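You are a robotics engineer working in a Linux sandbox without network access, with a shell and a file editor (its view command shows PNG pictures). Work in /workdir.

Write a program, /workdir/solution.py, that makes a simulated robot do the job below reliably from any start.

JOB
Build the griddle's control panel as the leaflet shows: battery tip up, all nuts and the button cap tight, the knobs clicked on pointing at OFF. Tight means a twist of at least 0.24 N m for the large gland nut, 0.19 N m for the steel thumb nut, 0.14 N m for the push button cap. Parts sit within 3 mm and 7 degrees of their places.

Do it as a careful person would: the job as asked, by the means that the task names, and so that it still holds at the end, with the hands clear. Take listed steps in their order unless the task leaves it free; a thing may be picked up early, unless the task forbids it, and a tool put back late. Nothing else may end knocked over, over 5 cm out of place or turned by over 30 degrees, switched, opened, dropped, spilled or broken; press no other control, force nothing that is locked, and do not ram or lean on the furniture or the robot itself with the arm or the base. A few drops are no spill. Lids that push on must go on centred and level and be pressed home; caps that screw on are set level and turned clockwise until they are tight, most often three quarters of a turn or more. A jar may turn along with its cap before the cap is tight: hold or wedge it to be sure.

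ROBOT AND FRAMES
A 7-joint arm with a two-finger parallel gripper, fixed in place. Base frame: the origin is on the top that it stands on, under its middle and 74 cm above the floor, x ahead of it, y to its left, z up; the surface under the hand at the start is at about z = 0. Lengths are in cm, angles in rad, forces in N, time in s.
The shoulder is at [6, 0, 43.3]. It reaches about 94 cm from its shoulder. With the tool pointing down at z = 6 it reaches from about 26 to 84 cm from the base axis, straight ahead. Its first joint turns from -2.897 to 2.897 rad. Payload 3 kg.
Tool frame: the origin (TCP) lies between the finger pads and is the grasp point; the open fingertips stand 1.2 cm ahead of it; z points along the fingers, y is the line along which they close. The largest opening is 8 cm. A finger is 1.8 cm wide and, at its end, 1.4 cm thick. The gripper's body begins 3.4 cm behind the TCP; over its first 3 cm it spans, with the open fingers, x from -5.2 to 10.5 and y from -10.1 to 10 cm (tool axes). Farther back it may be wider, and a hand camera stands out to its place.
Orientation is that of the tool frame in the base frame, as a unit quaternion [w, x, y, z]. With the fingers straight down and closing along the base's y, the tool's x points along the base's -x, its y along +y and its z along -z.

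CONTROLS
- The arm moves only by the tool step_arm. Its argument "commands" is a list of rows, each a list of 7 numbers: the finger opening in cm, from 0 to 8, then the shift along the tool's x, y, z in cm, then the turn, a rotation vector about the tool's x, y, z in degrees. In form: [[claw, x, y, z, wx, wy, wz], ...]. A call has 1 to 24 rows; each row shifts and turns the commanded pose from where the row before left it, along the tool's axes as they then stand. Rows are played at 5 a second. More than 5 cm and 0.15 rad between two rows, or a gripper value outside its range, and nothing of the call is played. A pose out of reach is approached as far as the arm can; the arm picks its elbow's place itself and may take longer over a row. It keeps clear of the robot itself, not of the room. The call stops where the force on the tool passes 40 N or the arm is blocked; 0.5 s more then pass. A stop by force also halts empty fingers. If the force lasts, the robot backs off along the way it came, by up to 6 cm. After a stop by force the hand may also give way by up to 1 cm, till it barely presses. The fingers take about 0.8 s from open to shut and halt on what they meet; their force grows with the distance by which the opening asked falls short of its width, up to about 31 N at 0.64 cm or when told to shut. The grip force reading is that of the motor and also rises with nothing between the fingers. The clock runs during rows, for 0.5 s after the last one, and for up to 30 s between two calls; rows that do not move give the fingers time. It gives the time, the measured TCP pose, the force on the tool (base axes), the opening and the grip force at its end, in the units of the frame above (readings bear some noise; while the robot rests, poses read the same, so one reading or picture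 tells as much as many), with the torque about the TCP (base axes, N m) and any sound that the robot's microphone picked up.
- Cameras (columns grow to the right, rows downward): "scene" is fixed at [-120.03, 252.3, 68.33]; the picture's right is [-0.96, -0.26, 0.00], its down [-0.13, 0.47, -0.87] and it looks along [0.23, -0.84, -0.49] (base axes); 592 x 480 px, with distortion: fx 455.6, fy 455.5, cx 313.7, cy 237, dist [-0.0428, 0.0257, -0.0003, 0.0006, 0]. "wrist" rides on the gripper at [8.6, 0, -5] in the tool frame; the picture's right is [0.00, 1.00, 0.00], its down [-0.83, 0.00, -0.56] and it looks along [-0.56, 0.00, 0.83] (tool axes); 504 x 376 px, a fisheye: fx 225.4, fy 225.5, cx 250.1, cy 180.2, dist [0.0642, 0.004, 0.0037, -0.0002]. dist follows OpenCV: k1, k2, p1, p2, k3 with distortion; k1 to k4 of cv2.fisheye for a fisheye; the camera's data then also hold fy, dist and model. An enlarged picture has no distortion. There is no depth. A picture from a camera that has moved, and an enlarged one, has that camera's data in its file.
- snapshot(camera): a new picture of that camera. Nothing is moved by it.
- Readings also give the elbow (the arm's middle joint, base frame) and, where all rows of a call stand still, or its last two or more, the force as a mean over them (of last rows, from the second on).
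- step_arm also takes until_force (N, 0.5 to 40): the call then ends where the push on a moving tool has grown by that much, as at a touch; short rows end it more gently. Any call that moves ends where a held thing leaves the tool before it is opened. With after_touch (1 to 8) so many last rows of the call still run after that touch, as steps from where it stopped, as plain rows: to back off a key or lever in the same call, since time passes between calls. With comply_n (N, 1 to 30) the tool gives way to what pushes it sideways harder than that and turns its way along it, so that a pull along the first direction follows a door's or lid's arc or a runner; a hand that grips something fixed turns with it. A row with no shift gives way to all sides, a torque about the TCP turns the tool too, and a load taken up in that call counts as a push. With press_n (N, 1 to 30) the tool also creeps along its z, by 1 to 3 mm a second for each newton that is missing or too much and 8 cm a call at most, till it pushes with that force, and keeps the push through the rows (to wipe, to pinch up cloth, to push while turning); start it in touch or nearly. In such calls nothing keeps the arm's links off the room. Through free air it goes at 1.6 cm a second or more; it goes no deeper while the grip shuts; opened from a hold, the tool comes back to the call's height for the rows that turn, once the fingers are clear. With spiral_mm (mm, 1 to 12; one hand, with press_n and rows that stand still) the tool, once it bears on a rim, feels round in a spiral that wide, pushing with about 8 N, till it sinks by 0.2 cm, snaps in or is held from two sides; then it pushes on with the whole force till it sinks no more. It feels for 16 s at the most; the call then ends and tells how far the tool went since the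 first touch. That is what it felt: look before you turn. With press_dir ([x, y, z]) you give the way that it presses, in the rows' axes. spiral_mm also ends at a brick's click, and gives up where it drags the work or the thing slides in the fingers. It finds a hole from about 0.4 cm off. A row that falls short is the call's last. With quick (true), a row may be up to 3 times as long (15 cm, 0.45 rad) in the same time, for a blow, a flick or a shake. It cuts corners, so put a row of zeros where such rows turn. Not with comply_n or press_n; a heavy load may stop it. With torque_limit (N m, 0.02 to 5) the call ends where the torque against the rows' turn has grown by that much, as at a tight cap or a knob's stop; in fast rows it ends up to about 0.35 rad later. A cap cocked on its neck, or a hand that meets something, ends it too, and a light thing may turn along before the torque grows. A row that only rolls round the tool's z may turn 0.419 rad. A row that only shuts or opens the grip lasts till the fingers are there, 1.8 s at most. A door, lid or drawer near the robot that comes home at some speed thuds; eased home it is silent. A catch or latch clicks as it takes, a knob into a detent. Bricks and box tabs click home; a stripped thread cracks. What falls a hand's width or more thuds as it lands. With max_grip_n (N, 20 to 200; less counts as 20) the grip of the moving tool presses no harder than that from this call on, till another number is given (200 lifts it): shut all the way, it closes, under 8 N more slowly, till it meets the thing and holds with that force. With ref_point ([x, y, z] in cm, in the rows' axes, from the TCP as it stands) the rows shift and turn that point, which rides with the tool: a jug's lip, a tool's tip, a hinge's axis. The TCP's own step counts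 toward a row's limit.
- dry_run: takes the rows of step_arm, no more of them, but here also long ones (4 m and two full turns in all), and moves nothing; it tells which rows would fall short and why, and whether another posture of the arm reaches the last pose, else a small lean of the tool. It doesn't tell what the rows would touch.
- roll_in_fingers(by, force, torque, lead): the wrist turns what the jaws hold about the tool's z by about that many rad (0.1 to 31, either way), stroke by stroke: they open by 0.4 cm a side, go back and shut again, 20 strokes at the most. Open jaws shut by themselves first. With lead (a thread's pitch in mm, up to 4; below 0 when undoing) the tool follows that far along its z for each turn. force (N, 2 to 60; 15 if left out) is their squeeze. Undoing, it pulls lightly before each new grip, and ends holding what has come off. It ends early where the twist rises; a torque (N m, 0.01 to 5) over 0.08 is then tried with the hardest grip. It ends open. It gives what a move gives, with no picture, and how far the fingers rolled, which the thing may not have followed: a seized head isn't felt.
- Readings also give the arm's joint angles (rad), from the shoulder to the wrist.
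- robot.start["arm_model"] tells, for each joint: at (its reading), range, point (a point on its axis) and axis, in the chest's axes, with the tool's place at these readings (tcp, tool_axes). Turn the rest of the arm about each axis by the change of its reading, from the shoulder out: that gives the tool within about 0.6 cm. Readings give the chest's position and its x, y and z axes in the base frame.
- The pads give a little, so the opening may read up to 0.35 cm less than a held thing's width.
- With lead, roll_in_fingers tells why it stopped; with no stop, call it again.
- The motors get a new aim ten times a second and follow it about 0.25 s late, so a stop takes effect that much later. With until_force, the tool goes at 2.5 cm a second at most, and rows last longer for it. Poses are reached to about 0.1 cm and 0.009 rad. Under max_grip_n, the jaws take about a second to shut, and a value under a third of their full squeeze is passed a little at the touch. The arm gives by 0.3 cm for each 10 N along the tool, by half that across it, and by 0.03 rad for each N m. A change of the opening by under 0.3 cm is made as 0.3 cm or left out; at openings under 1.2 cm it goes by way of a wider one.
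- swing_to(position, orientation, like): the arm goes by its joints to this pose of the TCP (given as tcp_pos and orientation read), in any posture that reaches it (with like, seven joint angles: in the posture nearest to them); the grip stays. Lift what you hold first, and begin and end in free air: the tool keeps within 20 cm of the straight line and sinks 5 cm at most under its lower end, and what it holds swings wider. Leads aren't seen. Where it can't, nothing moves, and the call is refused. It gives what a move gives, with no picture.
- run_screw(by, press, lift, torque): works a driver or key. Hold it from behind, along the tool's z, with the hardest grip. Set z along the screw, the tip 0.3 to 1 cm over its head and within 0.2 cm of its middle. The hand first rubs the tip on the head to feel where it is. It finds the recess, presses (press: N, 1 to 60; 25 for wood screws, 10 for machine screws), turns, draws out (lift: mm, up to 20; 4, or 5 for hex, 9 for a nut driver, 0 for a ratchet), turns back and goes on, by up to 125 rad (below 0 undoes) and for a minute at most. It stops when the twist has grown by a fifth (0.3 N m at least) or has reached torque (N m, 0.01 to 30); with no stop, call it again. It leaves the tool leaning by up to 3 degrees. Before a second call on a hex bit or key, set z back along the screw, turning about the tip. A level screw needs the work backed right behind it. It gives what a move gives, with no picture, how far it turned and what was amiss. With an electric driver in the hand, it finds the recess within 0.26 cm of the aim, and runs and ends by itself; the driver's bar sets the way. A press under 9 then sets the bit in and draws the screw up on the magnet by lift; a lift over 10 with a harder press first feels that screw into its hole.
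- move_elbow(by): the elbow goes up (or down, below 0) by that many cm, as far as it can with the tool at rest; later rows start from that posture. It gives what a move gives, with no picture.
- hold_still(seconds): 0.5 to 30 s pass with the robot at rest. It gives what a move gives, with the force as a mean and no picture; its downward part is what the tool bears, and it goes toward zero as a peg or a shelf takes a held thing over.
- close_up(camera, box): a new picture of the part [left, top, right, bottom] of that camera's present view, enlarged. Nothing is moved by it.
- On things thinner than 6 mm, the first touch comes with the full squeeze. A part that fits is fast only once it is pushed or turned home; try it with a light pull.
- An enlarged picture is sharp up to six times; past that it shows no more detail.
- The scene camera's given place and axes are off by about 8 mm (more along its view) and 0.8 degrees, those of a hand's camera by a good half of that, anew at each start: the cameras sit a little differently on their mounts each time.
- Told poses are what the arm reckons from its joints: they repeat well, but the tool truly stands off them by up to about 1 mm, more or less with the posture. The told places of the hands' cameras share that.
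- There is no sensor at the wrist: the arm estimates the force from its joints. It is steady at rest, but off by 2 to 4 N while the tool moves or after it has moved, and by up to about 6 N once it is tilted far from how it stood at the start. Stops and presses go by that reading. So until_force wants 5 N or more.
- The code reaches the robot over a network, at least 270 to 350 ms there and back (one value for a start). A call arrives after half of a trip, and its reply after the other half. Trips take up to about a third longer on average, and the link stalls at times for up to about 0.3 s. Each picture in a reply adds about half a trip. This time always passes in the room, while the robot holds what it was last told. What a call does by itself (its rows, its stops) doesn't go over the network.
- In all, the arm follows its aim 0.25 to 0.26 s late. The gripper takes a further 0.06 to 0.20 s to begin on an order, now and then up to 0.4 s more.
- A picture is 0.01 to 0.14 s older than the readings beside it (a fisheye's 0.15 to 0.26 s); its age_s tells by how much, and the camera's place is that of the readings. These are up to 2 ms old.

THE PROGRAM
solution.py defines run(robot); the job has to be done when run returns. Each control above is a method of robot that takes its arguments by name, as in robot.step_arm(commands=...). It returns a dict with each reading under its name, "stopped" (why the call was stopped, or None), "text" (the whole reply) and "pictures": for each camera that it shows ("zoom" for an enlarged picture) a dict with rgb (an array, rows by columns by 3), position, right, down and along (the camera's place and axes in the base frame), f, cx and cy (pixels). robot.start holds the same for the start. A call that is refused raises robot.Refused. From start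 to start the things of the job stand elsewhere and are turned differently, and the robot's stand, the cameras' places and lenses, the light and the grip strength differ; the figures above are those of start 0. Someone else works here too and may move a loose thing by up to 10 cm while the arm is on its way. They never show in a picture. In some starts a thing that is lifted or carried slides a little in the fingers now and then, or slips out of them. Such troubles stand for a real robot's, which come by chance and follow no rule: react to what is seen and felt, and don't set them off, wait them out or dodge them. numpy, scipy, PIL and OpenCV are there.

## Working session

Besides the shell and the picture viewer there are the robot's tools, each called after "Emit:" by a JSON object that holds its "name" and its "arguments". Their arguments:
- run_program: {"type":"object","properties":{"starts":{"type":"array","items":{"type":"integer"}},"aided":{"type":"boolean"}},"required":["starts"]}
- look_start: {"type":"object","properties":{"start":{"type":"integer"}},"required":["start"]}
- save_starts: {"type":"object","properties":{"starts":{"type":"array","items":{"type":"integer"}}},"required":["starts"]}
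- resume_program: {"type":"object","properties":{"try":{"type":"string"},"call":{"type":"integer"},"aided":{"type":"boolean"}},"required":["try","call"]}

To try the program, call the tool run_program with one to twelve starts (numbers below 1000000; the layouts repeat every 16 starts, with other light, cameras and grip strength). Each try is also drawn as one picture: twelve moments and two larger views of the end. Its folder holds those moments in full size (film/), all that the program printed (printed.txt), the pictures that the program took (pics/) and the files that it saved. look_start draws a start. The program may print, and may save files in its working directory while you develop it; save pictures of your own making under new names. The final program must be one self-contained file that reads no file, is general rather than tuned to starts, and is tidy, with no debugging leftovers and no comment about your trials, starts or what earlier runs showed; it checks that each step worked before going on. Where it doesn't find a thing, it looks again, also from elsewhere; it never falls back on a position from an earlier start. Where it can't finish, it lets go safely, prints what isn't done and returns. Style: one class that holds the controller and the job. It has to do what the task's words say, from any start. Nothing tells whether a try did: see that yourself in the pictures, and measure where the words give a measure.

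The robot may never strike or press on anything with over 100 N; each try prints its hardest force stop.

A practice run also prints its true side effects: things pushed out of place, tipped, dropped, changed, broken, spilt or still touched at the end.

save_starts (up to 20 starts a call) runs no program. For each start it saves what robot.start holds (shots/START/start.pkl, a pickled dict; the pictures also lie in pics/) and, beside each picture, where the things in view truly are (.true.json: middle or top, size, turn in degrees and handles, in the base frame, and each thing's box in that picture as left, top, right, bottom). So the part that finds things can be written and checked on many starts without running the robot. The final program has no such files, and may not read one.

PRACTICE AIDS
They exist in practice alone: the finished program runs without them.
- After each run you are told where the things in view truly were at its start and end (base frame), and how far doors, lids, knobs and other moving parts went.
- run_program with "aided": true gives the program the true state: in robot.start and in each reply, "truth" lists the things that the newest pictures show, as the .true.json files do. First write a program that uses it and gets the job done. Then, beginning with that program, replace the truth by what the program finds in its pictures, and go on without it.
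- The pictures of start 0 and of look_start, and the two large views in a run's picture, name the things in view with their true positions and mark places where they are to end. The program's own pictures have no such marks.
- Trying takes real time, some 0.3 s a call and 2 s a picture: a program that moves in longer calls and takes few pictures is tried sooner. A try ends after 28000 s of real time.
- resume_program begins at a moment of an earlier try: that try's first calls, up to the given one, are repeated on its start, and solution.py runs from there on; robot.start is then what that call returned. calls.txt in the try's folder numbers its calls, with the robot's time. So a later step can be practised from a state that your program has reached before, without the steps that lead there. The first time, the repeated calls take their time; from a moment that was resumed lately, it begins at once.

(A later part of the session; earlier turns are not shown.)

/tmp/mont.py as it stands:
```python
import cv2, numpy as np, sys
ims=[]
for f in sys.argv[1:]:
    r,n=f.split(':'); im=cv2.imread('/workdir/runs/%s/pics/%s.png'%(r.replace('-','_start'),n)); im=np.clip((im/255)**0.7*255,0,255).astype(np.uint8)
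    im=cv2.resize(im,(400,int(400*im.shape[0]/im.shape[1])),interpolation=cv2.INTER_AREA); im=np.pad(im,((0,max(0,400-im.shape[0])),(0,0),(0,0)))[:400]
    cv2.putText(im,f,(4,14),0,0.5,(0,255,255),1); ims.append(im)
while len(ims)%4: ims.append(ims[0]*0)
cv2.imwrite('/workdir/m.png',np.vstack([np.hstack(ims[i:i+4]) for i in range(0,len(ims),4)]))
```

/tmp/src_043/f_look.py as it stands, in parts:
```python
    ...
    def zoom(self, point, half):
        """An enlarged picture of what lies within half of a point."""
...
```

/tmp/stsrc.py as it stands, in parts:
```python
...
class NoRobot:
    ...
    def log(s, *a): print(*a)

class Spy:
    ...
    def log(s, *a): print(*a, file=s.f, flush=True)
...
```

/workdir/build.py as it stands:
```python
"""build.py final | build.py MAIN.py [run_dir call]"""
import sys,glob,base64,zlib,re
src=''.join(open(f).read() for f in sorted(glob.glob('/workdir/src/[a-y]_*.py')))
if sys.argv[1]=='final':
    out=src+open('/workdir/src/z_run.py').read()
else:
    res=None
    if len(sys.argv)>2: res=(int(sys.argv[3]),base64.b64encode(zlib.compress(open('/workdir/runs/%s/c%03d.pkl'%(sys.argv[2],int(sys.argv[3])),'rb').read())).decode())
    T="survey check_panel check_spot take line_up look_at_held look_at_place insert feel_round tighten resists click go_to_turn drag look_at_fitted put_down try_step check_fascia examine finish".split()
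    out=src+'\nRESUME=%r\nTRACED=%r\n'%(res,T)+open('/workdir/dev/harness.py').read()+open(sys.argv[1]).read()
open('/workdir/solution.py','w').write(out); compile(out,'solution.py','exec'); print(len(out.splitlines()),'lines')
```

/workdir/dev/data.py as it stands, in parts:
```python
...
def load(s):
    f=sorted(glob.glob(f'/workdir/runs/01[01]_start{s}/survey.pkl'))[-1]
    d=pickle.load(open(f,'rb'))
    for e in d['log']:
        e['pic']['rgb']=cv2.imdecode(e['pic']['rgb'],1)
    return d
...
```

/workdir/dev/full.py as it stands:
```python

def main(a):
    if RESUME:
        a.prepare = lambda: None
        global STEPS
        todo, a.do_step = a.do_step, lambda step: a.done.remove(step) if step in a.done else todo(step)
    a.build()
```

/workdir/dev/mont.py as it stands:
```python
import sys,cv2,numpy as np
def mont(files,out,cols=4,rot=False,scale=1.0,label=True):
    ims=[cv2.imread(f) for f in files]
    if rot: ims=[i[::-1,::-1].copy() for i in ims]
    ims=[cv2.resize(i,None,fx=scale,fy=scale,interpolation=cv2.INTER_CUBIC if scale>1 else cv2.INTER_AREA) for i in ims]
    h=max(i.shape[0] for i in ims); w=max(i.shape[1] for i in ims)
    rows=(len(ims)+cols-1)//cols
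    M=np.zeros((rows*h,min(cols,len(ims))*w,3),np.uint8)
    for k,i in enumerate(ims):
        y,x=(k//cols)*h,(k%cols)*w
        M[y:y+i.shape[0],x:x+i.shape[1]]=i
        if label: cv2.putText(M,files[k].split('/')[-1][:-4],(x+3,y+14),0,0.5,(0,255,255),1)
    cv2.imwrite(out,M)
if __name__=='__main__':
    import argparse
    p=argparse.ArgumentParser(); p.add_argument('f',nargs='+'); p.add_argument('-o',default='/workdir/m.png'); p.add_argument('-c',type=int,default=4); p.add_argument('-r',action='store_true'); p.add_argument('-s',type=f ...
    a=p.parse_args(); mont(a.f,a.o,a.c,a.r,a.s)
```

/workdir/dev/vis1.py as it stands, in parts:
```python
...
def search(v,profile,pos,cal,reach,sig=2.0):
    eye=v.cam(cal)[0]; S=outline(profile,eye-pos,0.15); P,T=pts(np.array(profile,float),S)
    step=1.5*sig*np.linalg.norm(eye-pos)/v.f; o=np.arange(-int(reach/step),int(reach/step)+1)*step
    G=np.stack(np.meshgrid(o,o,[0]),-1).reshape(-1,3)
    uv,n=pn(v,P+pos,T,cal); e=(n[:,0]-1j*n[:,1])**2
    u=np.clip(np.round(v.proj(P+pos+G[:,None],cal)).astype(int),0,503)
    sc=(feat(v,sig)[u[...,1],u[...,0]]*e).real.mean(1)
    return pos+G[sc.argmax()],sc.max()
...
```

View /tmp/pre.png

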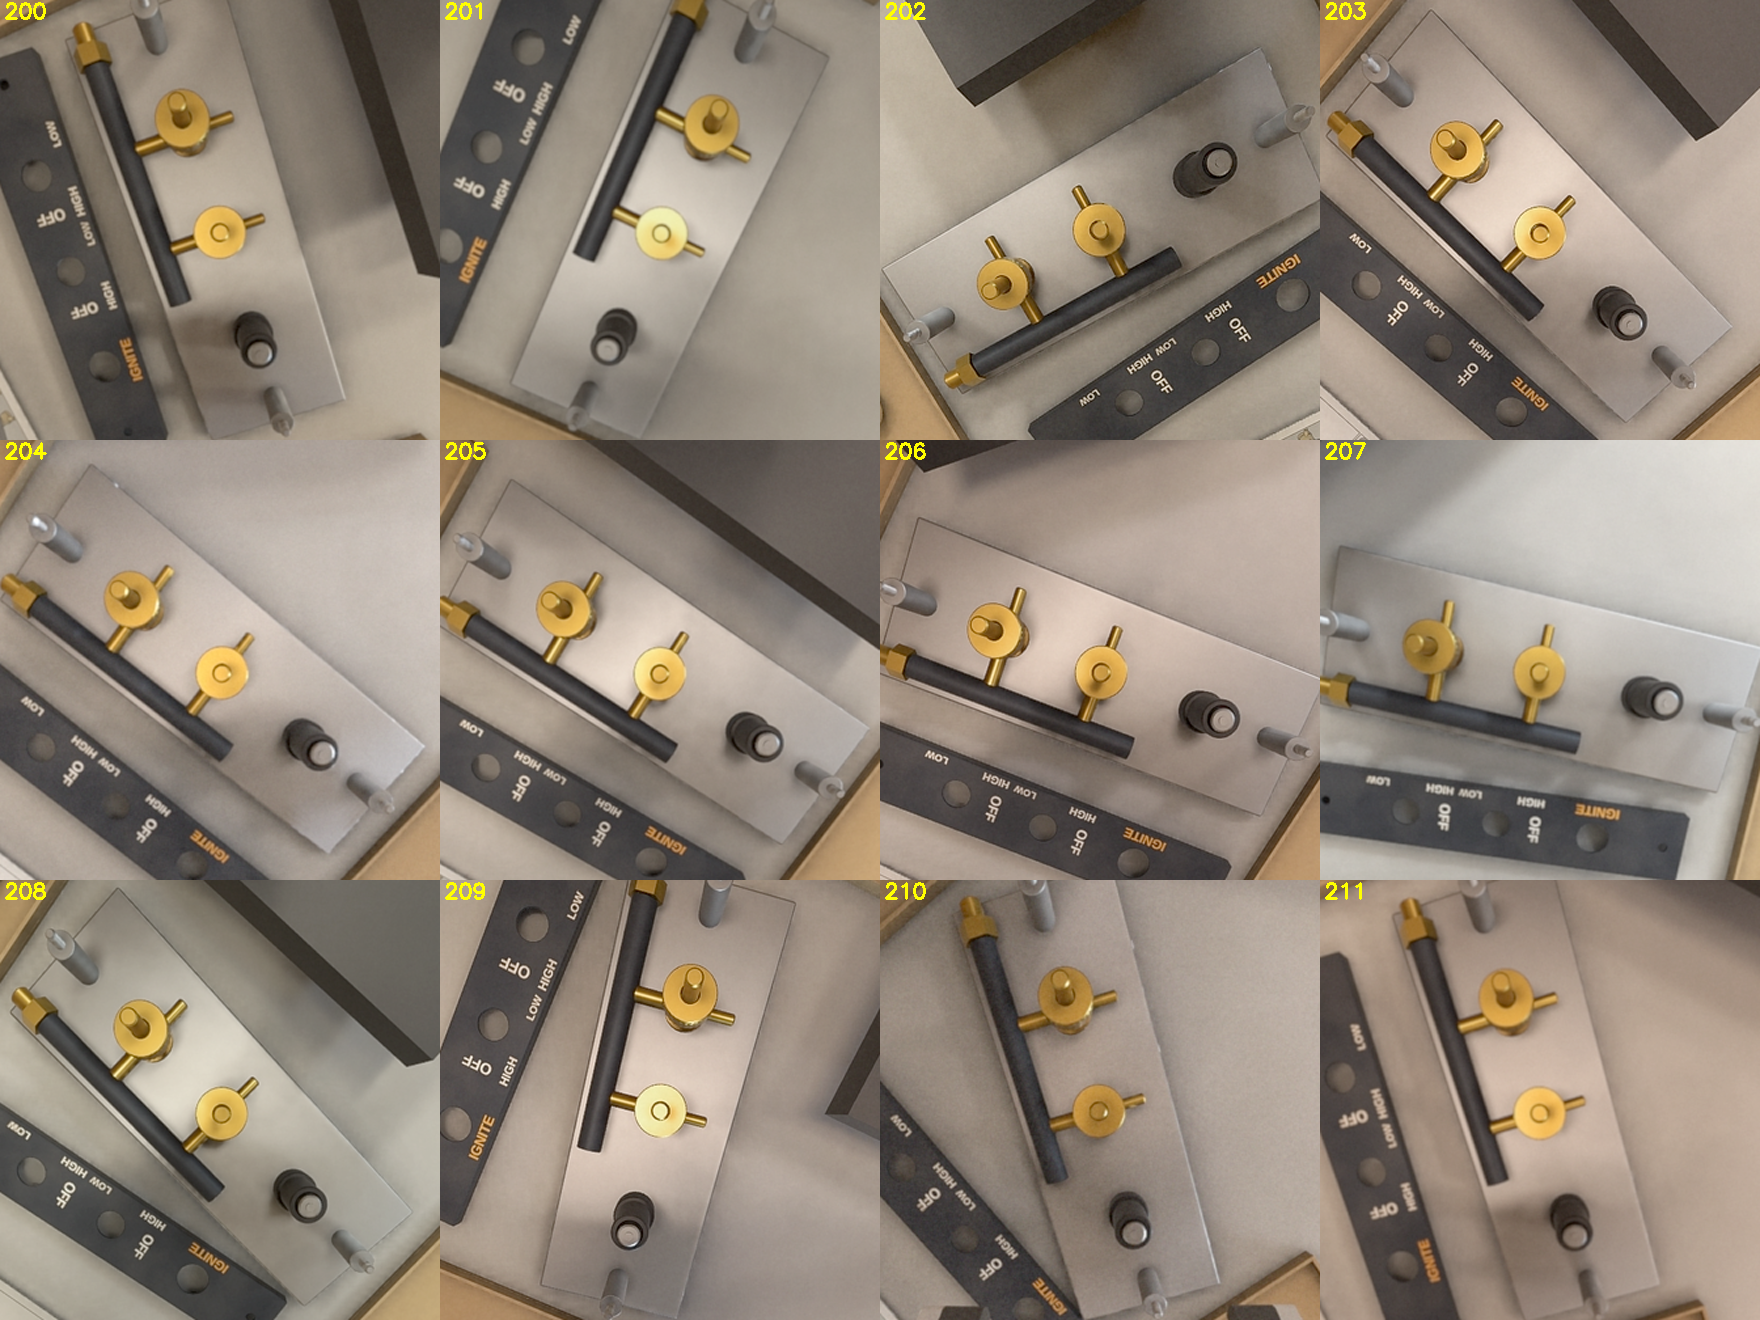

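View /tmp/end.png

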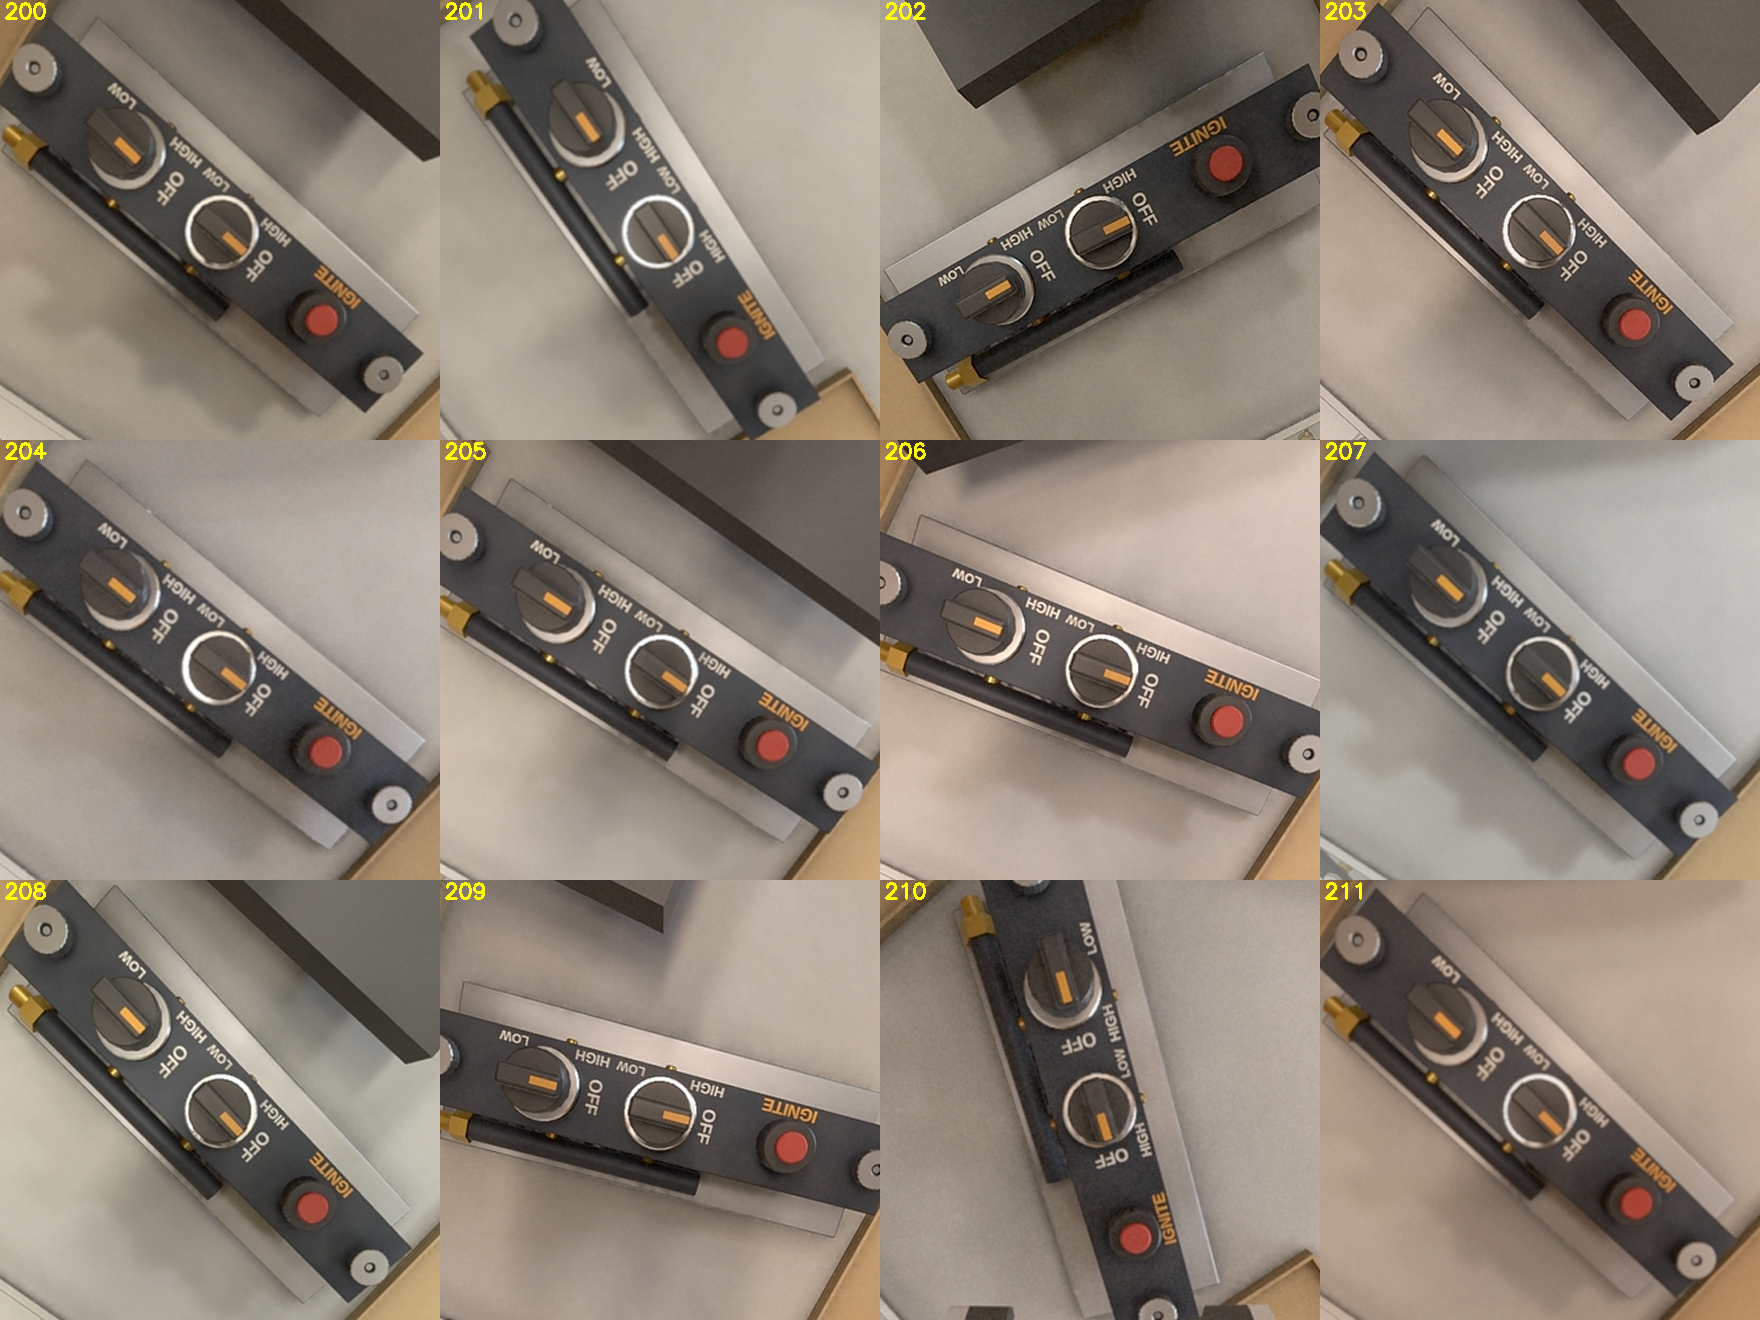

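```bash
cd /workdir; for r in runs/039* runs/040* runs/036*; do [ -f $r/log.txt ] && echo -n "$(grep -c ' hold secon' $r/log.txt)/$(grep -c '^SLIP' $r/log.txt) "; done; echo
python - <<'EOF'
import json,glob,numpy as np,cv2,itertools
L=[]
for s in range(200,212):
    P=[]
    for f in sorted(glob.glob('/workdir/runs/044_start%d/pics/*zoom.json'%s),key=lambda f:int(f.split('/')[-1].split('_')[0])):
        d=json.load(open(f)); P.append((f[:-5]+'.png',np.array(d['position']),d['f'],int(f.split('/')[-1].split('_')[0])))
    last=P[-1]
    C=[p for p in P[:-1] if np.linalg.norm(p[1]-last[1])<4 and abs(p[2]-last[2])<25]
    pairs=[(a,b) for a,b in zip(P,P[1:]) if np.linalg.norm(a[1]-b[1])<0.05 and b[3]<C[2][3] and 900<a[2]<1030 and b[2]>1100]
    print(s,[(b[3],int(a[2]),int(b[2])) for a,b in pairs])
    for a,b in pairs[-3:-1]:
        im=cv2.imread(b[0]); im=np.clip((im/255)**0.7*255,0,255).astype(np.uint8)
        im=cv2.resize(im,(290,290),interpolation=cv2.INTER_AREA); cv2.putText(im,'%d:%d'%(s,b[3]),(4,18),0,0.6,(0,255,255),2); L.append(im)
while len(L)%6: L.append(L[0]*0)
cv2.imwrite('/tmp/bush.png',np.vstack([np.hstack(L[i:i+6]) for i in range(0,len(L),6)]))
c=[l.split() for l in open('/workdir/runs/044_start209/calls.txt')]
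print([(g[0][0],len(g)) for k,g in ((k,list(g)) for k,g in itertools.groupby(c,key=lambda x:x[3] if len(x)>3 else '')) if k=='step_arm' and len(g)>15])
EOF
```

```text
2/2 0/0 0/0 0/0 0/1 0/0 0/0 1/1 4/4 0/0 1/1 0/0 1/1 2/2 0/0 0/0 2/2 0/0 0/0 0/0 3/3 0/0 0/0 0/0 0/0 3/3 
200 [(134, 960, 1179), (159, 935, 1152)]
201 [(248, 931, 1166)]
202 [(298, 913, 1150), (340, 903, 1152)]
203 [(191, 982, 1277), (253, 948, 1246), (319, 939, 1337)]
204 [(135, 938, 1166), (159, 924, 1166)]
205 [(196, 945, 1246), (278, 948, 1245)]
206 []
207 [(131, 910, 1153), (156, 920, 1153)]
208 [(133, 920, 1154), (156, 919, 1152)]
209 []
210 [(212, 928, 1219), (265, 918, 1217), (315, 904, 1300)]
211 [(133, 1003, 1233), (158, 1002, 1219)]
[('176', 25), ('227', 31), ('330', 137), ('471', 72), ('547', 106), ('697', 117), ('818', 70), ('924', 17)]
```

View /tmp/bush.png

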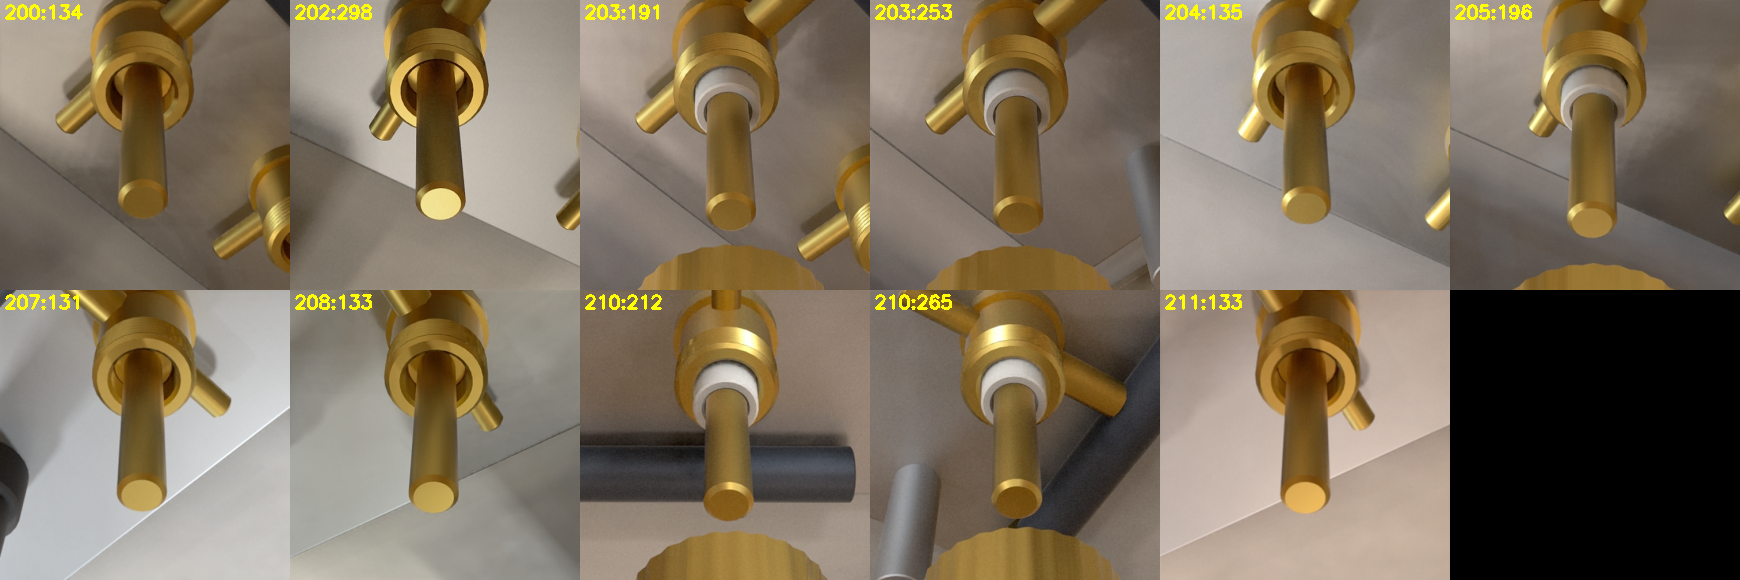

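```bash
cd /workdir; python - <<'EOF'
import json,glob,numpy as np,cv2,itertools
L=[]
for s in range(200,212):
    P=[]
    for f in sorted(glob.glob('/workdir/runs/044_start%d/pics/*zoom.json'%s),key=lambda f:int(f.split('/')[-1].split('_')[0])):
        d=json.load(open(f)); P.append((f[:-5]+'.png',np.array(d['position']),d['f'],int(f.split('/')[-1].split('_')[0])))
    last=P[-1]
    C=[p for p in P[:-1] if np.linalg.norm(p[1]-last[1])<4 and abs(p[2]-last[2])<25]
    pairs=[(a,b) for a,b in zip(P,P[1:]) if np.linalg.norm(a[1]-b[1])<0.05 and b[3]<C[2][3]]
    print(s,[b[3] for a,b in pairs])
    for a,b in pairs[-3:-1]:
        im=cv2.imread(b[0]); im=np.clip((im/255)**0.7*255,0,255).astype(np.uint8)
        im=cv2.resize(im,(220,220),interpolation=cv2.INTER_AREA); cv2.putText(im,'%d:%d'%(s,b[3]),(4,18),0,0.6,(0,255,255),2); L.append(im)
while len(L)%6: L.append(L[0]*0)
cv2.imwrite('/tmp/bush.png',np.vstack([np.hstack(L[i:i+6]) for i in range(0,len(L),6)]))
EOF
python - <<'EOF'
import json,glob,numpy as np
for f in sorted(glob.glob('/workdir/runs/044_start209/pics/*zoom.json'),key=lambda f:int(f.split('/')[-1].split('_')[0])):
    n=int(f.split('/')[-1].split('_')[0])
    if 345<n<1020: d=json.load(open(f)); print(n, np.round(d['position'],0).astype(int).tolist(), end=' | ')
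EOF
```

```text
200 [83, 107, 134, 159, 185, 262, 336]
201 [114, 200, 221, 248, 268, 323, 371]
202 [76, 277, 298, 340, 360, 427, 490]
203 [84, 111, 139, 165, 191, 253, 319]
204 [80, 109, 135, 159, 186, 230, 284]
205 [97, 122, 147, 171, 196, 278]
206 [169, 193, 218, 241, 265, 322, 385]
207 [81, 105, 131, 156, 183, 240, 292]
208 [83, 107, 133, 156, 181, 255, 347]
209 [118, 144, 169, 196, 223, 281, 340]
210 [108, 137, 158, 188, 212, 265, 315]
211 [82, 105, 133, 158, 184, 253, 349]
347 [24, 25, 35] | 349 [37, 25, 33] | 355 [37, 19, 16] | 362 [37, 22, 20] | 363 [37, 22, 20] | 364 [37, 22, 20] | 371 [25, 20, 17] | 376 [29, -5, 37] | 380 [31, 4, 15] | 390 [18, 30, 17] | 391 [18, 30, 17] | 398 [16, 46, 16] | 402 [29, 43, 17] | 546 [29, 43, 17] | 549 [29, 43, 17] | 624 [29, 43, 17] | 627 [26, 46, 17] | 737 [26, 46, 17] | 740 [26, 46, 17] | 756 [30, 41, 17] | 758 [29, -5, 37] | 762 [31, -5, 15] | 770 [22, 21, 18] | 771 [22, 21, 18] | 777 [35, 14, 16] | 781 [26, 21, 17] | 902 [26, 21, 17] | 905 [26, 21, 17] | 978 [26, 21, 17] | 981 [26, 21, 17] | 990 [28, 21, 17] | 992 [30, -5, 37] | 995 [31, -12, 16] | 1003 [19, 25, 19] | 1004 [19, 25, 19] | 1010 [16, 39, 17] | 1013 [30, 38, 17] | 
```

View /tmp/bush.png

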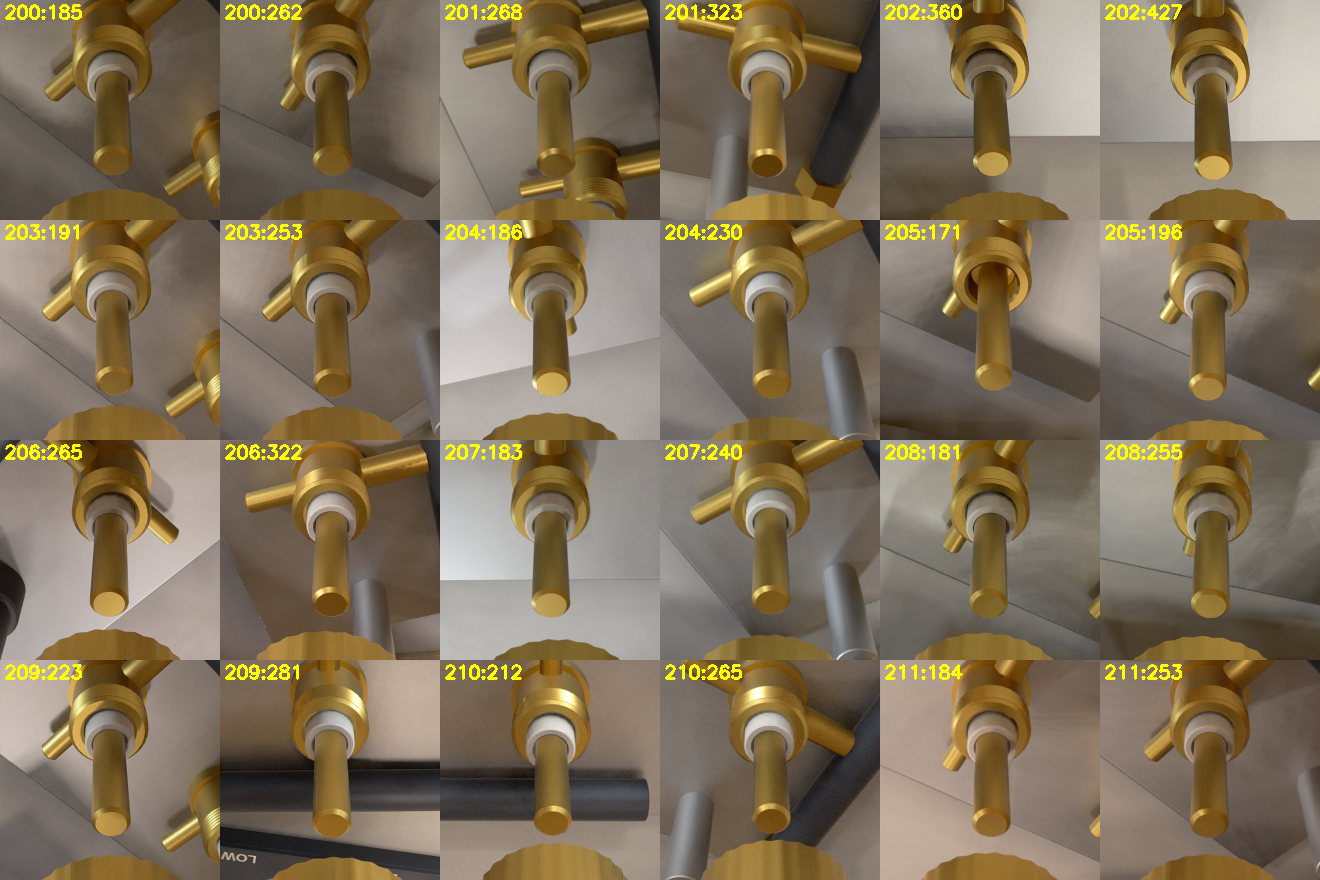

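```bash
cd /workdir; cp solution.py /tmp/final_044.py; python /tmp/mont.py 044-205:196_zoom 044-205:278_zoom; python build.py dev/full.py
```

```text
2187 lines
```

View /workdir/m.png

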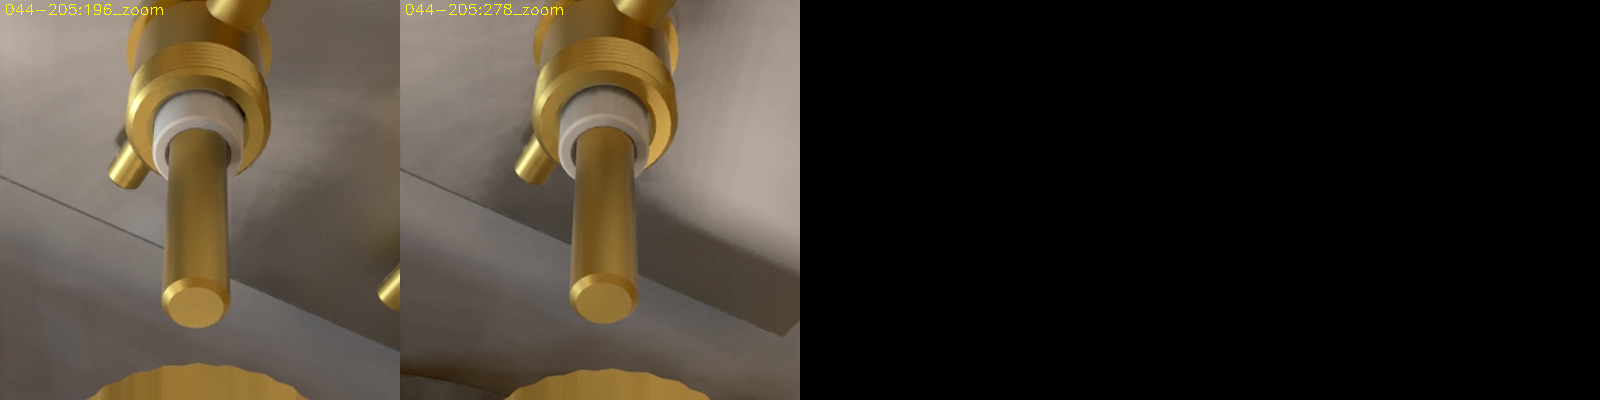

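Emit:
{"name": "run_program", "arguments": {"starts": [209]}}

```text
start 209: the program ran to its end; ended at 1279 s after 746 calls; force stops 0; side effects: none; picture: runs/045_start209/film.png
truly, at the start (base frame, cm): gas manifold middle [24.1, 25.6, 4.0], turned -80.0 degrees; black fascia panel middle [37.3, 25.0, 0.7], turned -92.0 degrees; brass valve spindle middle [38.0, 61.0, 4.1], turned -90.0 degrees; white seal bush middle [17.7, 55.3, 1.2], turned 140.0 degrees; chrome bezel middle [30.9, -1.4, 1.2], turned -23.0 degrees; brass valve spindle middle [38.0, 49.0, 4.1], turned -90.0 degrees; white seal bush middle [29.1, 46.9, 1.2], turned 44.0 degrees; chrome bezel middle [29.0, -9.5, 1.2], turned -90.0 degrees; red igniter battery middle [38.0, 55.0, 2.9], turned -90.0 degrees; large gland nut middle [22.4, 62.9, 1.3], turned -33.0 degrees; burner knob middle [37.7, -0.5, 1.8], turned -90.0 degrees; large gland nut middle [21.9, 47.3, 1.3], turned -30.0 degrees; burner knob middle [39.2, -13.5, 1.8], turned 3.0 degrees
truly, at the end (base frame, cm): gas manifold middle [24.2, 25.6, 4.0], turned -81.0 degrees; black fascia panel middle [23.9, 25.5, 6.0], turned -80.0 degrees; brass valve spindle middle [25.1, 18.5, 5.5], turned 146.0 degrees; chrome bezel middle [30.9, -1.4, 1.2], turned -23.0 degrees; brass valve spindle middle [23.9, 25.6, 5.5], turned 144.0 degrees; chrome bezel middle [29.0, -9.5, 1.2], turned -90.0 degrees; red igniter battery middle [22.7, 33.2, 5.7], turned -94.0 degrees; large gland nut middle [25.1, 18.5, 4.9], turned -123.0 degrees; steel thumb nut middle [21.7, 38.9, 7.4], turned 92.0 degrees; burner knob middle [37.7, -0.5, 1.8], turned -90.0 degrees; large gland nut middle [23.9, 25.6, 4.9], turned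 78.0 degrees; steel thumb nut middle [20.7, -4.7, 1.2], turned -90.0 degrees; burner knob middle [39.2, -13.5, 1.8], turned 3.0 degrees; push button cap middle [22.5, -13.8, 1.6], turned -161.0 degrees; valve part tray middle [29.5, 54.9, 0.8], turned -90.0 degrees; control panel leaflet middle [56.4, 27.0, 13.3], turned -89.0 degrees
Stopped: the thumb nut does not go home.
Not done: thumb nut, thumb nut, button cap, bezel, bezel, knob, knob.
 spi:34 spi:36 bus:42 bus:41 nut:111 nut:150 bat:29 fas:44 nut:630 | calls 719 time 1278 cpu 79
```

```bash
cd /workdir; cp /tmp/final_044.py solution.py; grep -n "CHECKPOINT\|tighten" runs/045_start209/log.txt | cut -c1-100; python - <<'EOF'
import re
L=open('/workdir/runs/045_start209/log.txt').read().splitlines()
cur=None;part=None
for l in L:
    if l.startswith('CHECKPOINT'): print(l)
    if l.startswith('> resists'): cur=[]
    elif l.startswith('< resists'):
        print('  ',l.split()[2],'Tz',' '.join('%.2f'%a for a,b in cur),'| w',' '.join('%.2f'%b for a,b in cur)); cur=None
    elif cur is not None:
        m=re.search(r'Tz (\S+) w(\S+)',l)
        if m: cur.append((float(m[1]),float(m[2])))
EOF
```

```text
84:CHECKPOINT 68 before valve spindle
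130:CHECKPOINT 88 before valve spindle
169:CHECKPOINT 109 before seal bush
211:CHECKPOINT 132 before seal bush
252:CHECKPOINT 154 before gland nut
292:> tighten ('gland nut', 0.0)
327:< tighten True cpu 1.0 
333:CHECKPOINT 207 before gland nut
372:> tighten ('gland nut', 7.2)
423:< tighten True cpu 1.0 
429:CHECKPOINT 275 before battery
464:CHECKPOINT 293 before fascia
508:CHECKPOINT 317 before thumb nut
558:> tighten ('thumb nut', -13.5)
662:< tighten False cpu 1.3 
666:> tighten ('thumb nut', -13.5)
753:< tighten False cpu 0.9 
757:> tighten ('thumb nut', -13.5)
863:< tighten False cpu 1.1 
867:> tighten ('thumb nut', -13.5)
933:< tighten False cpu 0.7 
937:> tighten ('thumb nut', -13.5)
1003:< tighten False cpu 0.9 
CHECKPOINT 68 before valve spindle
CHECKPOINT 88 before valve spindle
CHECKPOINT 109 before seal bush
CHECKPOINT 132 before seal bush
CHECKPOINT 154 before gland nut
   True Tz -0.04 -0.12 0.29 0.53 0.33 0.20 | w 3.26 3.20 3.20 3.23 3.26 3.30
CHECKPOINT 207 before gland nut
   True Tz 0.41 0.28 | w 3.26 3.30
CHECKPOINT 275 before battery
CHECKPOINT 293 before fascia
CHECKPOINT 317 before thumb nut
   False Tz 0.08 0.03 -0.03 0.04 0.14 0.30 0.22 0.03 -0.01 -0.19 -0.11 0.09 0.23 | w 2.30 2.30 2.30 2.24 2.24 2.24 2.30 2.30 2.30 2.30 2.24 2.24 2.24
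   False Tz 0.10 -0.05 -0.05 -0.27 -0.11 0.15 0.11 0.15 0.10 -0.14 -0.13 0.00 0.24 | w 2.30 2.30 2.30 2.27 2.24 2.24 2.27 2.30 2.30 2.30 2.27 2.24 2.24
   False Tz 0.19 0.13 0.02 -0.21 -0.17 0.20 0.18 0.18 0.07 0.13 0.11 0.00 0.23 | w 2.30 2.30 2.30 2.30 2.24 2.24 2.24 2.30 2.30 2.30 2.30 2.24 2.24
   False Tz 0.15 -0.01 -0.13 -0.20 -0.17 -0.03 0.45 0.24 0.00 -0.02 0.03 0.00 0.04 | w 2.30 2.30 2.30 2.30 2.27 2.24 2.24 2.27 2.30 2.30 2.30 2.27 2.24
   False Tz 0.24 -0.04 0.00 -0.09 -0.04 0.20 0.25 0.11 -0.01 -0.14 -0.08 -0.08 0.22 | w 2.30 2.30 2.30 2.27 2.24 2.24 2.27 2.30 2.30 2.30 2.27 2.24 2.24
   False Tz 0.08 -0.01 -0.02 -0.06 -0.23 0.26 0.35 0.08 0.08 -0.16 -0.03 -0.26 0.18 | w 2.30 2.30 2.30 2.27 2.24 2.24 2.27 2.30 2.30 2.30 2.27 2.24 2.24
   False Tz 0.10 0.27 0.04 -0.10 -0.25 0.06 0.23 0.11 0.09 0.01 -0.07 -0.19 0.09 | w 2.30 2.30 2.30 2.27 2.24 2.24 2.24 2.30 2.30 2.30 2.30 2.24 2.24
   False Tz 0.24 0.12 -0.01 -0.07 -0.14 0.06 0.30 0.03 0.04 0.09 -0.06 -0.17 0.13 | w 2.30 2.30 2.30 2.30 2.24 2.24 2.24 2.30 2.30 2.30 2.30 2.24 2.24
   False Tz 0.12 0.16 0.00 -0.17 -0.05 0.22 0.36 0.19 0.14 0.05 -0.03 -0.15 -0.04 | w 2.30 2.30 2.30 2.30 2.24 2.24 2.24 2.30 2.30 2.30 2.30 2.24 2.24
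   False Tz 0.14 0.15 -0.17 -0.16 -0.11 -0.02 0.26 0.32 0.00 0.06 -0.01 -0.08 -0.04 | w 2.27 2.30 2.30 2.30 2.24 2.24 2.24 2.27 2.30 2.30 2.30 2.24 2.24
   False Tz 0.16 0.01 -0.03 -0.09 -0.17 0.05 0.23 0.13 -0.12 0.16 -0.06 -0.01 0.04 | w 2.27 2.30 2.30 2.30 2.27 2.24 2.24 2.27 2.30 2.30 2.30 2.27 2.24
   False Tz 0.20 0.16 -0.06 -0.05 -0.15 -0.17 0.00 0.16 0.13 0.02 -0.03 -0.04 -0.15 | w 2.27 2.30 2.30 2.30 2.27 2.24 2.24 2.27 2.30 2.30 2.30 2.27 2.24
   False Tz 0.14 0.13 0.05 -0.03 -0.12 -0.16 0.11 0.20 0.16 0.02 0.05 -0.07 -0.15 | w 2.27 2.30 2.30 2.30 2.27 2.24 2.24 2.27 2.30 2.30 2.30 2.30 2.24
   False Tz 0.34 0.20 0.10 0.06 -0.02 -0.04 0.06 0.25 0.19 0.17 0.11 -0.02 -0.04 | w 2.24 2.30 2.30 2.30 2.30 2.24 2.24 2.24 2.30 2.30 2.30 2.30 2.24
   False Tz 0.16 0.15 0.23 0.04 -0.05 -0.30 -0.02 0.06 -0.01 0.06 -0.06 -0.02 -0.28 | w 2.24 2.27 2.30 2.30 2.30 2.24 2.24 2.24 2.27 2.30 2.30 2.30 2.24
   False Tz 0.18 0.11 0.09 0.06 -0.05 -0.14 -0.07 0.23 0.04 0.05 0.07 0.05 -0.07 | w 2.24 2.27 2.30 2.30 2.30 2.27 2.24 2.24 2.27 2.30 2.30 2.30 2.27
   False Tz 0.28 0.17 0.09 0.06 -0.02 -0.16 -0.16 0.17 0.13 0.03 -0.04 -0.11 -0.07 | w 2.24 2.27 2.30 2.30 2.30 2.27 2.24 2.24 2.27 2.30 2.30 2.30 2.27
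   False Tz 0.21 0.22 0.25 0.18 -0.07 -0.19 -0.25 0.15 0.18 0.05 0.01 0.06 -0.14 | w 2.24 2.27 2.30 2.30 2.30 2.27 2.24 2.24 2.27 2.30 2.30 2.30 2.27
   False Tz 0.04 0.37 0.16 0.20 0.06 -0.12 -0.11 0.21 0.10 0.04 0.11 0.01 -0.08 | w 2.24 2.27 2.30 2.30 2.30 2.27 2.24 2.24 2.27 2.30 2.30 2.30 2.27
```

```bash
cd /workdir; python - <<'EOF'
import re,glob,numpy as np,collections
need={'gland nut':.24,'thumb nut':.19,'button cap':.14}
stat=collections.Counter(); steps=collections.Counter()
for f in sorted(glob.glob('/workdir/runs/0[34]*/log.txt')):
    L=open(f).read().splitlines(); cur=None; prev=None; seqs=[]
    for l in L:
        m=re.search(r'Tz (\S+) w(\S+)',l)
        if l.startswith('> tighten'): part=re.search(r"'([^']+)'",l)[1]; seqs=[]
        if l.startswith('> resists'): cur=[(0.0,prev)]
        elif l.startswith('< resists'):
            T,W=np.array(cur).T
            for d in np.abs(np.diff(W)).round(2): steps[d]+=1
            new=any(W[i]-W[:i+1].min()>0.05 and np.ptp(T[:i+1])>need[part]+0.06 for i in range(1,len(W)))
            seqs.append((l.split()[2]=='True',new,np.ptp(W),T,W)); cur=None
            stat[part,seqs[-1][0],new]+=1
        elif l.startswith('< tighten'):
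            for k,s in enumerate(seqs):
                if s[1] and not s[0] and any(t[2]<0.02 for t in seqs[k+1:]): print('FREE AFTER',f,part,s[3],s[4])
                if s[1] and not s[0] and '045' not in f: print(f.split('/')[-2],part,'%d of %d'%(k+1,len(seqs)),'peak %.2f'%s[3].max(),s[4])
        elif cur is not None and m: cur.append((float(m[1]),float(m[2])))
        if m: prev=float(m[2])
print(sorted(stat.items())); print(sorted(steps.items()))
EOF
```

```text
040_start132 thumb nut 2 of 3 peak 0.32 [2.32 2.32 2.32 2.27 2.24 2.24 2.3  2.32 2.32 2.32 2.27 2.24 2.24 2.3 ]
[(('button cap', False, False), 18), (('button cap', True, True), 37), (('gland nut', False, False), 47), (('gland nut', True, True), 83), (('thumb nut', False, False), 62), (('thumb nut', False, True), 20), (('thumb nut', True, True), 74)]
[(np.float64(0.0), 1032), (np.float64(0.01), 77), (np.float64(0.02), 146), (np.float64(0.03), 323), (np.float64(0.04), 173), (np.float64(0.05), 96), (np.float64(0.06), 104), (np.float64(0.07), 52), (np.float64(0.08), 19)]
```

```bash
cd /workdir; python - <<'EOF'
import re,glob,numpy as np,collections
rise=collections.defaultdict(collections.Counter); Q=collections.Counter(); odd=[]
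for f in sorted(glob.glob('/workdir/runs/0[234]*/log.txt')):
    L=open(f).read().splitlines(); cur=None; prev=None; allw=collections.defaultdict(set)
    for l in L:
        m=re.search(r'Tz (\S+) w(\S+)',l)
        if l.startswith('> tighten'): part=re.search(r"'([^']+)'",l)[1]
        if l.startswith('> resists'): cur=[(0.0,prev)]
        elif l.startswith('< resists'):
            T,W=np.array(cur).T; allw[part]|=set(W)
            r=round(max(W[i]-W[:i+1].min() for i in range(len(W))),2)
            rise[part,l.split()[2]][r]+=1; cur=None
            if l.split()[2]=='False' and 0.015<r and '045' not in f: odd.append((f.split('/')[-2],part,r,W.tolist(),round(T.max(),2)))
        elif cur is not None and m: cur.append((float(m[1]),float(m[2])))
        if m: prev=float(m[2])
    if allw['thumb nut']: Q[tuple(sorted(map(float,allw['thumb nut'])))]+=1
for k,v in sorted(rise.items()): print(k,sorted((float(a),b) for a,b in v.items()))
for k,v in sorted(Q.items()): print(k,v,end=' ; ')
print()
for o in odd[:25]: print(o)
EOF
```

```text
('button cap', 'False') [(0.0, 20), (0.01, 1)]
('button cap', 'True') [(0.06, 14), (0.07, 16), (0.08, 15), (0.09, 3), (0.1, 3)]
('gland nut', 'False') [(0.0, 69), (0.01, 1)]
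('gland nut', 'True') [(0.0, 1), (0.06, 11), (0.07, 20), (0.08, 26), (0.09, 22), (0.1, 23), (0.11, 5), (0.12, 7), (0.13, 1)]
('thumb nut', 'False') [(0.0, 77), (0.01, 2), (0.02, 1), (0.06, 19), (0.07, 1), (0.08, 1), (0.1, 2)]
('thumb nut', 'True') [(0.0, 1), (0.06, 13), (0.07, 48), (0.08, 32), (0.09, 5), (0.1, 4)]
(2.2, 2.24, 2.28, 2.32) 1 ; (2.21, 2.22, 2.23, 2.25, 2.27, 2.28, 2.29, 2.3) 1 ; (2.21, 2.22, 2.24, 2.26, 2.27, 2.29, 2.3) 1 ; (2.21, 2.23, 2.25, 2.29, 2.3) 1 ; (2.21, 2.23, 2.26, 2.28, 2.3) 1 ; (2.21, 2.24, 2.27, 2.3) 2 ; (2.21, 2.24, 2.27, 2.3, 2.32) 1 ; (2.21, 2.24, 2.28) 1 ; (2.21, 2.24, 2.28, 2.31) 1 ; (2.22, 2.24, 2.25, 2.26, 2.27, 2.29, 2.3, 2.31) 1 ; (2.22, 2.24, 2.26, 2.27, 2.29, 2.3) 1 ; (2.22, 2.24, 2.27, 2.29, 2.31) 2 ; (2.22, 2.26, 2.29) 1 ; (2.22, 2.26, 2.3) 2 ; (2.23,) 1 ; (2.23, 2.24, 2.25, 2.28, 2.3) 1 ; (2.23, 2.24, 2.25, 2.29, 2.3, 2.31, 2.32) 1 ; (2.23, 2.24, 2.26, 2.27, 2.28, 2.3, 2.32) 1 ; (2.23, 2.24, 2.26, 2.28, 2.3, 2.31) 2 ; (2.23, 2.24, 2.26, 2.28, 2.3, 2.31, 2.32) 1 ; (2.23, 2.25, 2.26, 2.28, 2.29, 2.31, 2.33) 1 ; (2.23, 2.26, 2.28, 2.3) 1 ; (2.23, 2.26, 2.28, 2.3, 2.33) 2 ; (2.23, 2.26, 2.29) 1 ; (2.23, 2.26, 2.29, 2.32) 1 ; (2.23, 2.27, 2.29, 2.3, 2.32) 1 ; (2.23, 2.27, 2.3) 2 ; (2.23, 2.28, 2.3) 1 ; (2.24, 2.25, 2.27, 2.28, 2.29, 2.3, 2.31, 2.32) 1 ; (2.24, 2.25, 2.27, 2.28, 2.29, 2.3, 2.31, 2.32, 2.33) 1 ; (2.24, 2.25, 2.27, 2.3, 2.31) 1 ; (2.24, 2.26, 2.28, 2.3, 2.32) 1 ; (2.24, 2.26, 2.29, 2.31) 1 ; (2.24, 2.27, 2.3) 1 ; (2.24, 2.27, 2.3, 2.32) 1 ; (2.24, 2.27, 2.3, 2.34) 1 ; (2.24, 2.27, 2.31) 1 ; (2.24, 2.28, 2.31) 3 ; (2.24, 2.28, 2.31, 2.34) 1 ; (2.24, 2.28, 2.32) 3 ; (2.24, 2.3, 2.32) 1 ; (2.25, 2.26, 2.27, 2.3, 2.31, 2.33) 1 ; (2.25, 2.28, 2.3, 2.32) 1 ; 
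('020_start6', 'thumb nut', np.float64(0.1), [2.3, 2.3, 2.26, 2.23, 2.26, 2.28, 2.33, 2.33, 2.3, 2.26], np.float64(0.26))
('027_start33', 'thumb nut', np.float64(0.07), [2.32, 2.32, 2.32, 2.3, 2.25, 2.25, 2.3, 2.32, 2.32, 2.32, 2.3, 2.25, 2.25, 2.3], np.float64(0.3))
('033_start1', 'thumb nut', np.float64(0.1), [2.33, 2.33, 2.3, 2.26, 2.23, 2.26, 2.3, 2.33, 2.33, 2.3, 2.26, 2.23, 2.26, 2.28], np.float64(0.29))
('038_start116', 'thumb nut', np.float64(0.02), [2.21, 2.21, 2.23, 2.23, 2.23, 2.23, 2.23, 2.23, 2.23, 2.23, 2.23, 2.23, 2.23, 2.23], np.float64(0.19))
('040_start132', 'thumb nut', np.float64(0.08), [2.32, 2.32, 2.32, 2.27, 2.24, 2.24, 2.3, 2.32, 2.32, 2.32, 2.27, 2.24, 2.24, 2.3], np.float64(0.32))
```

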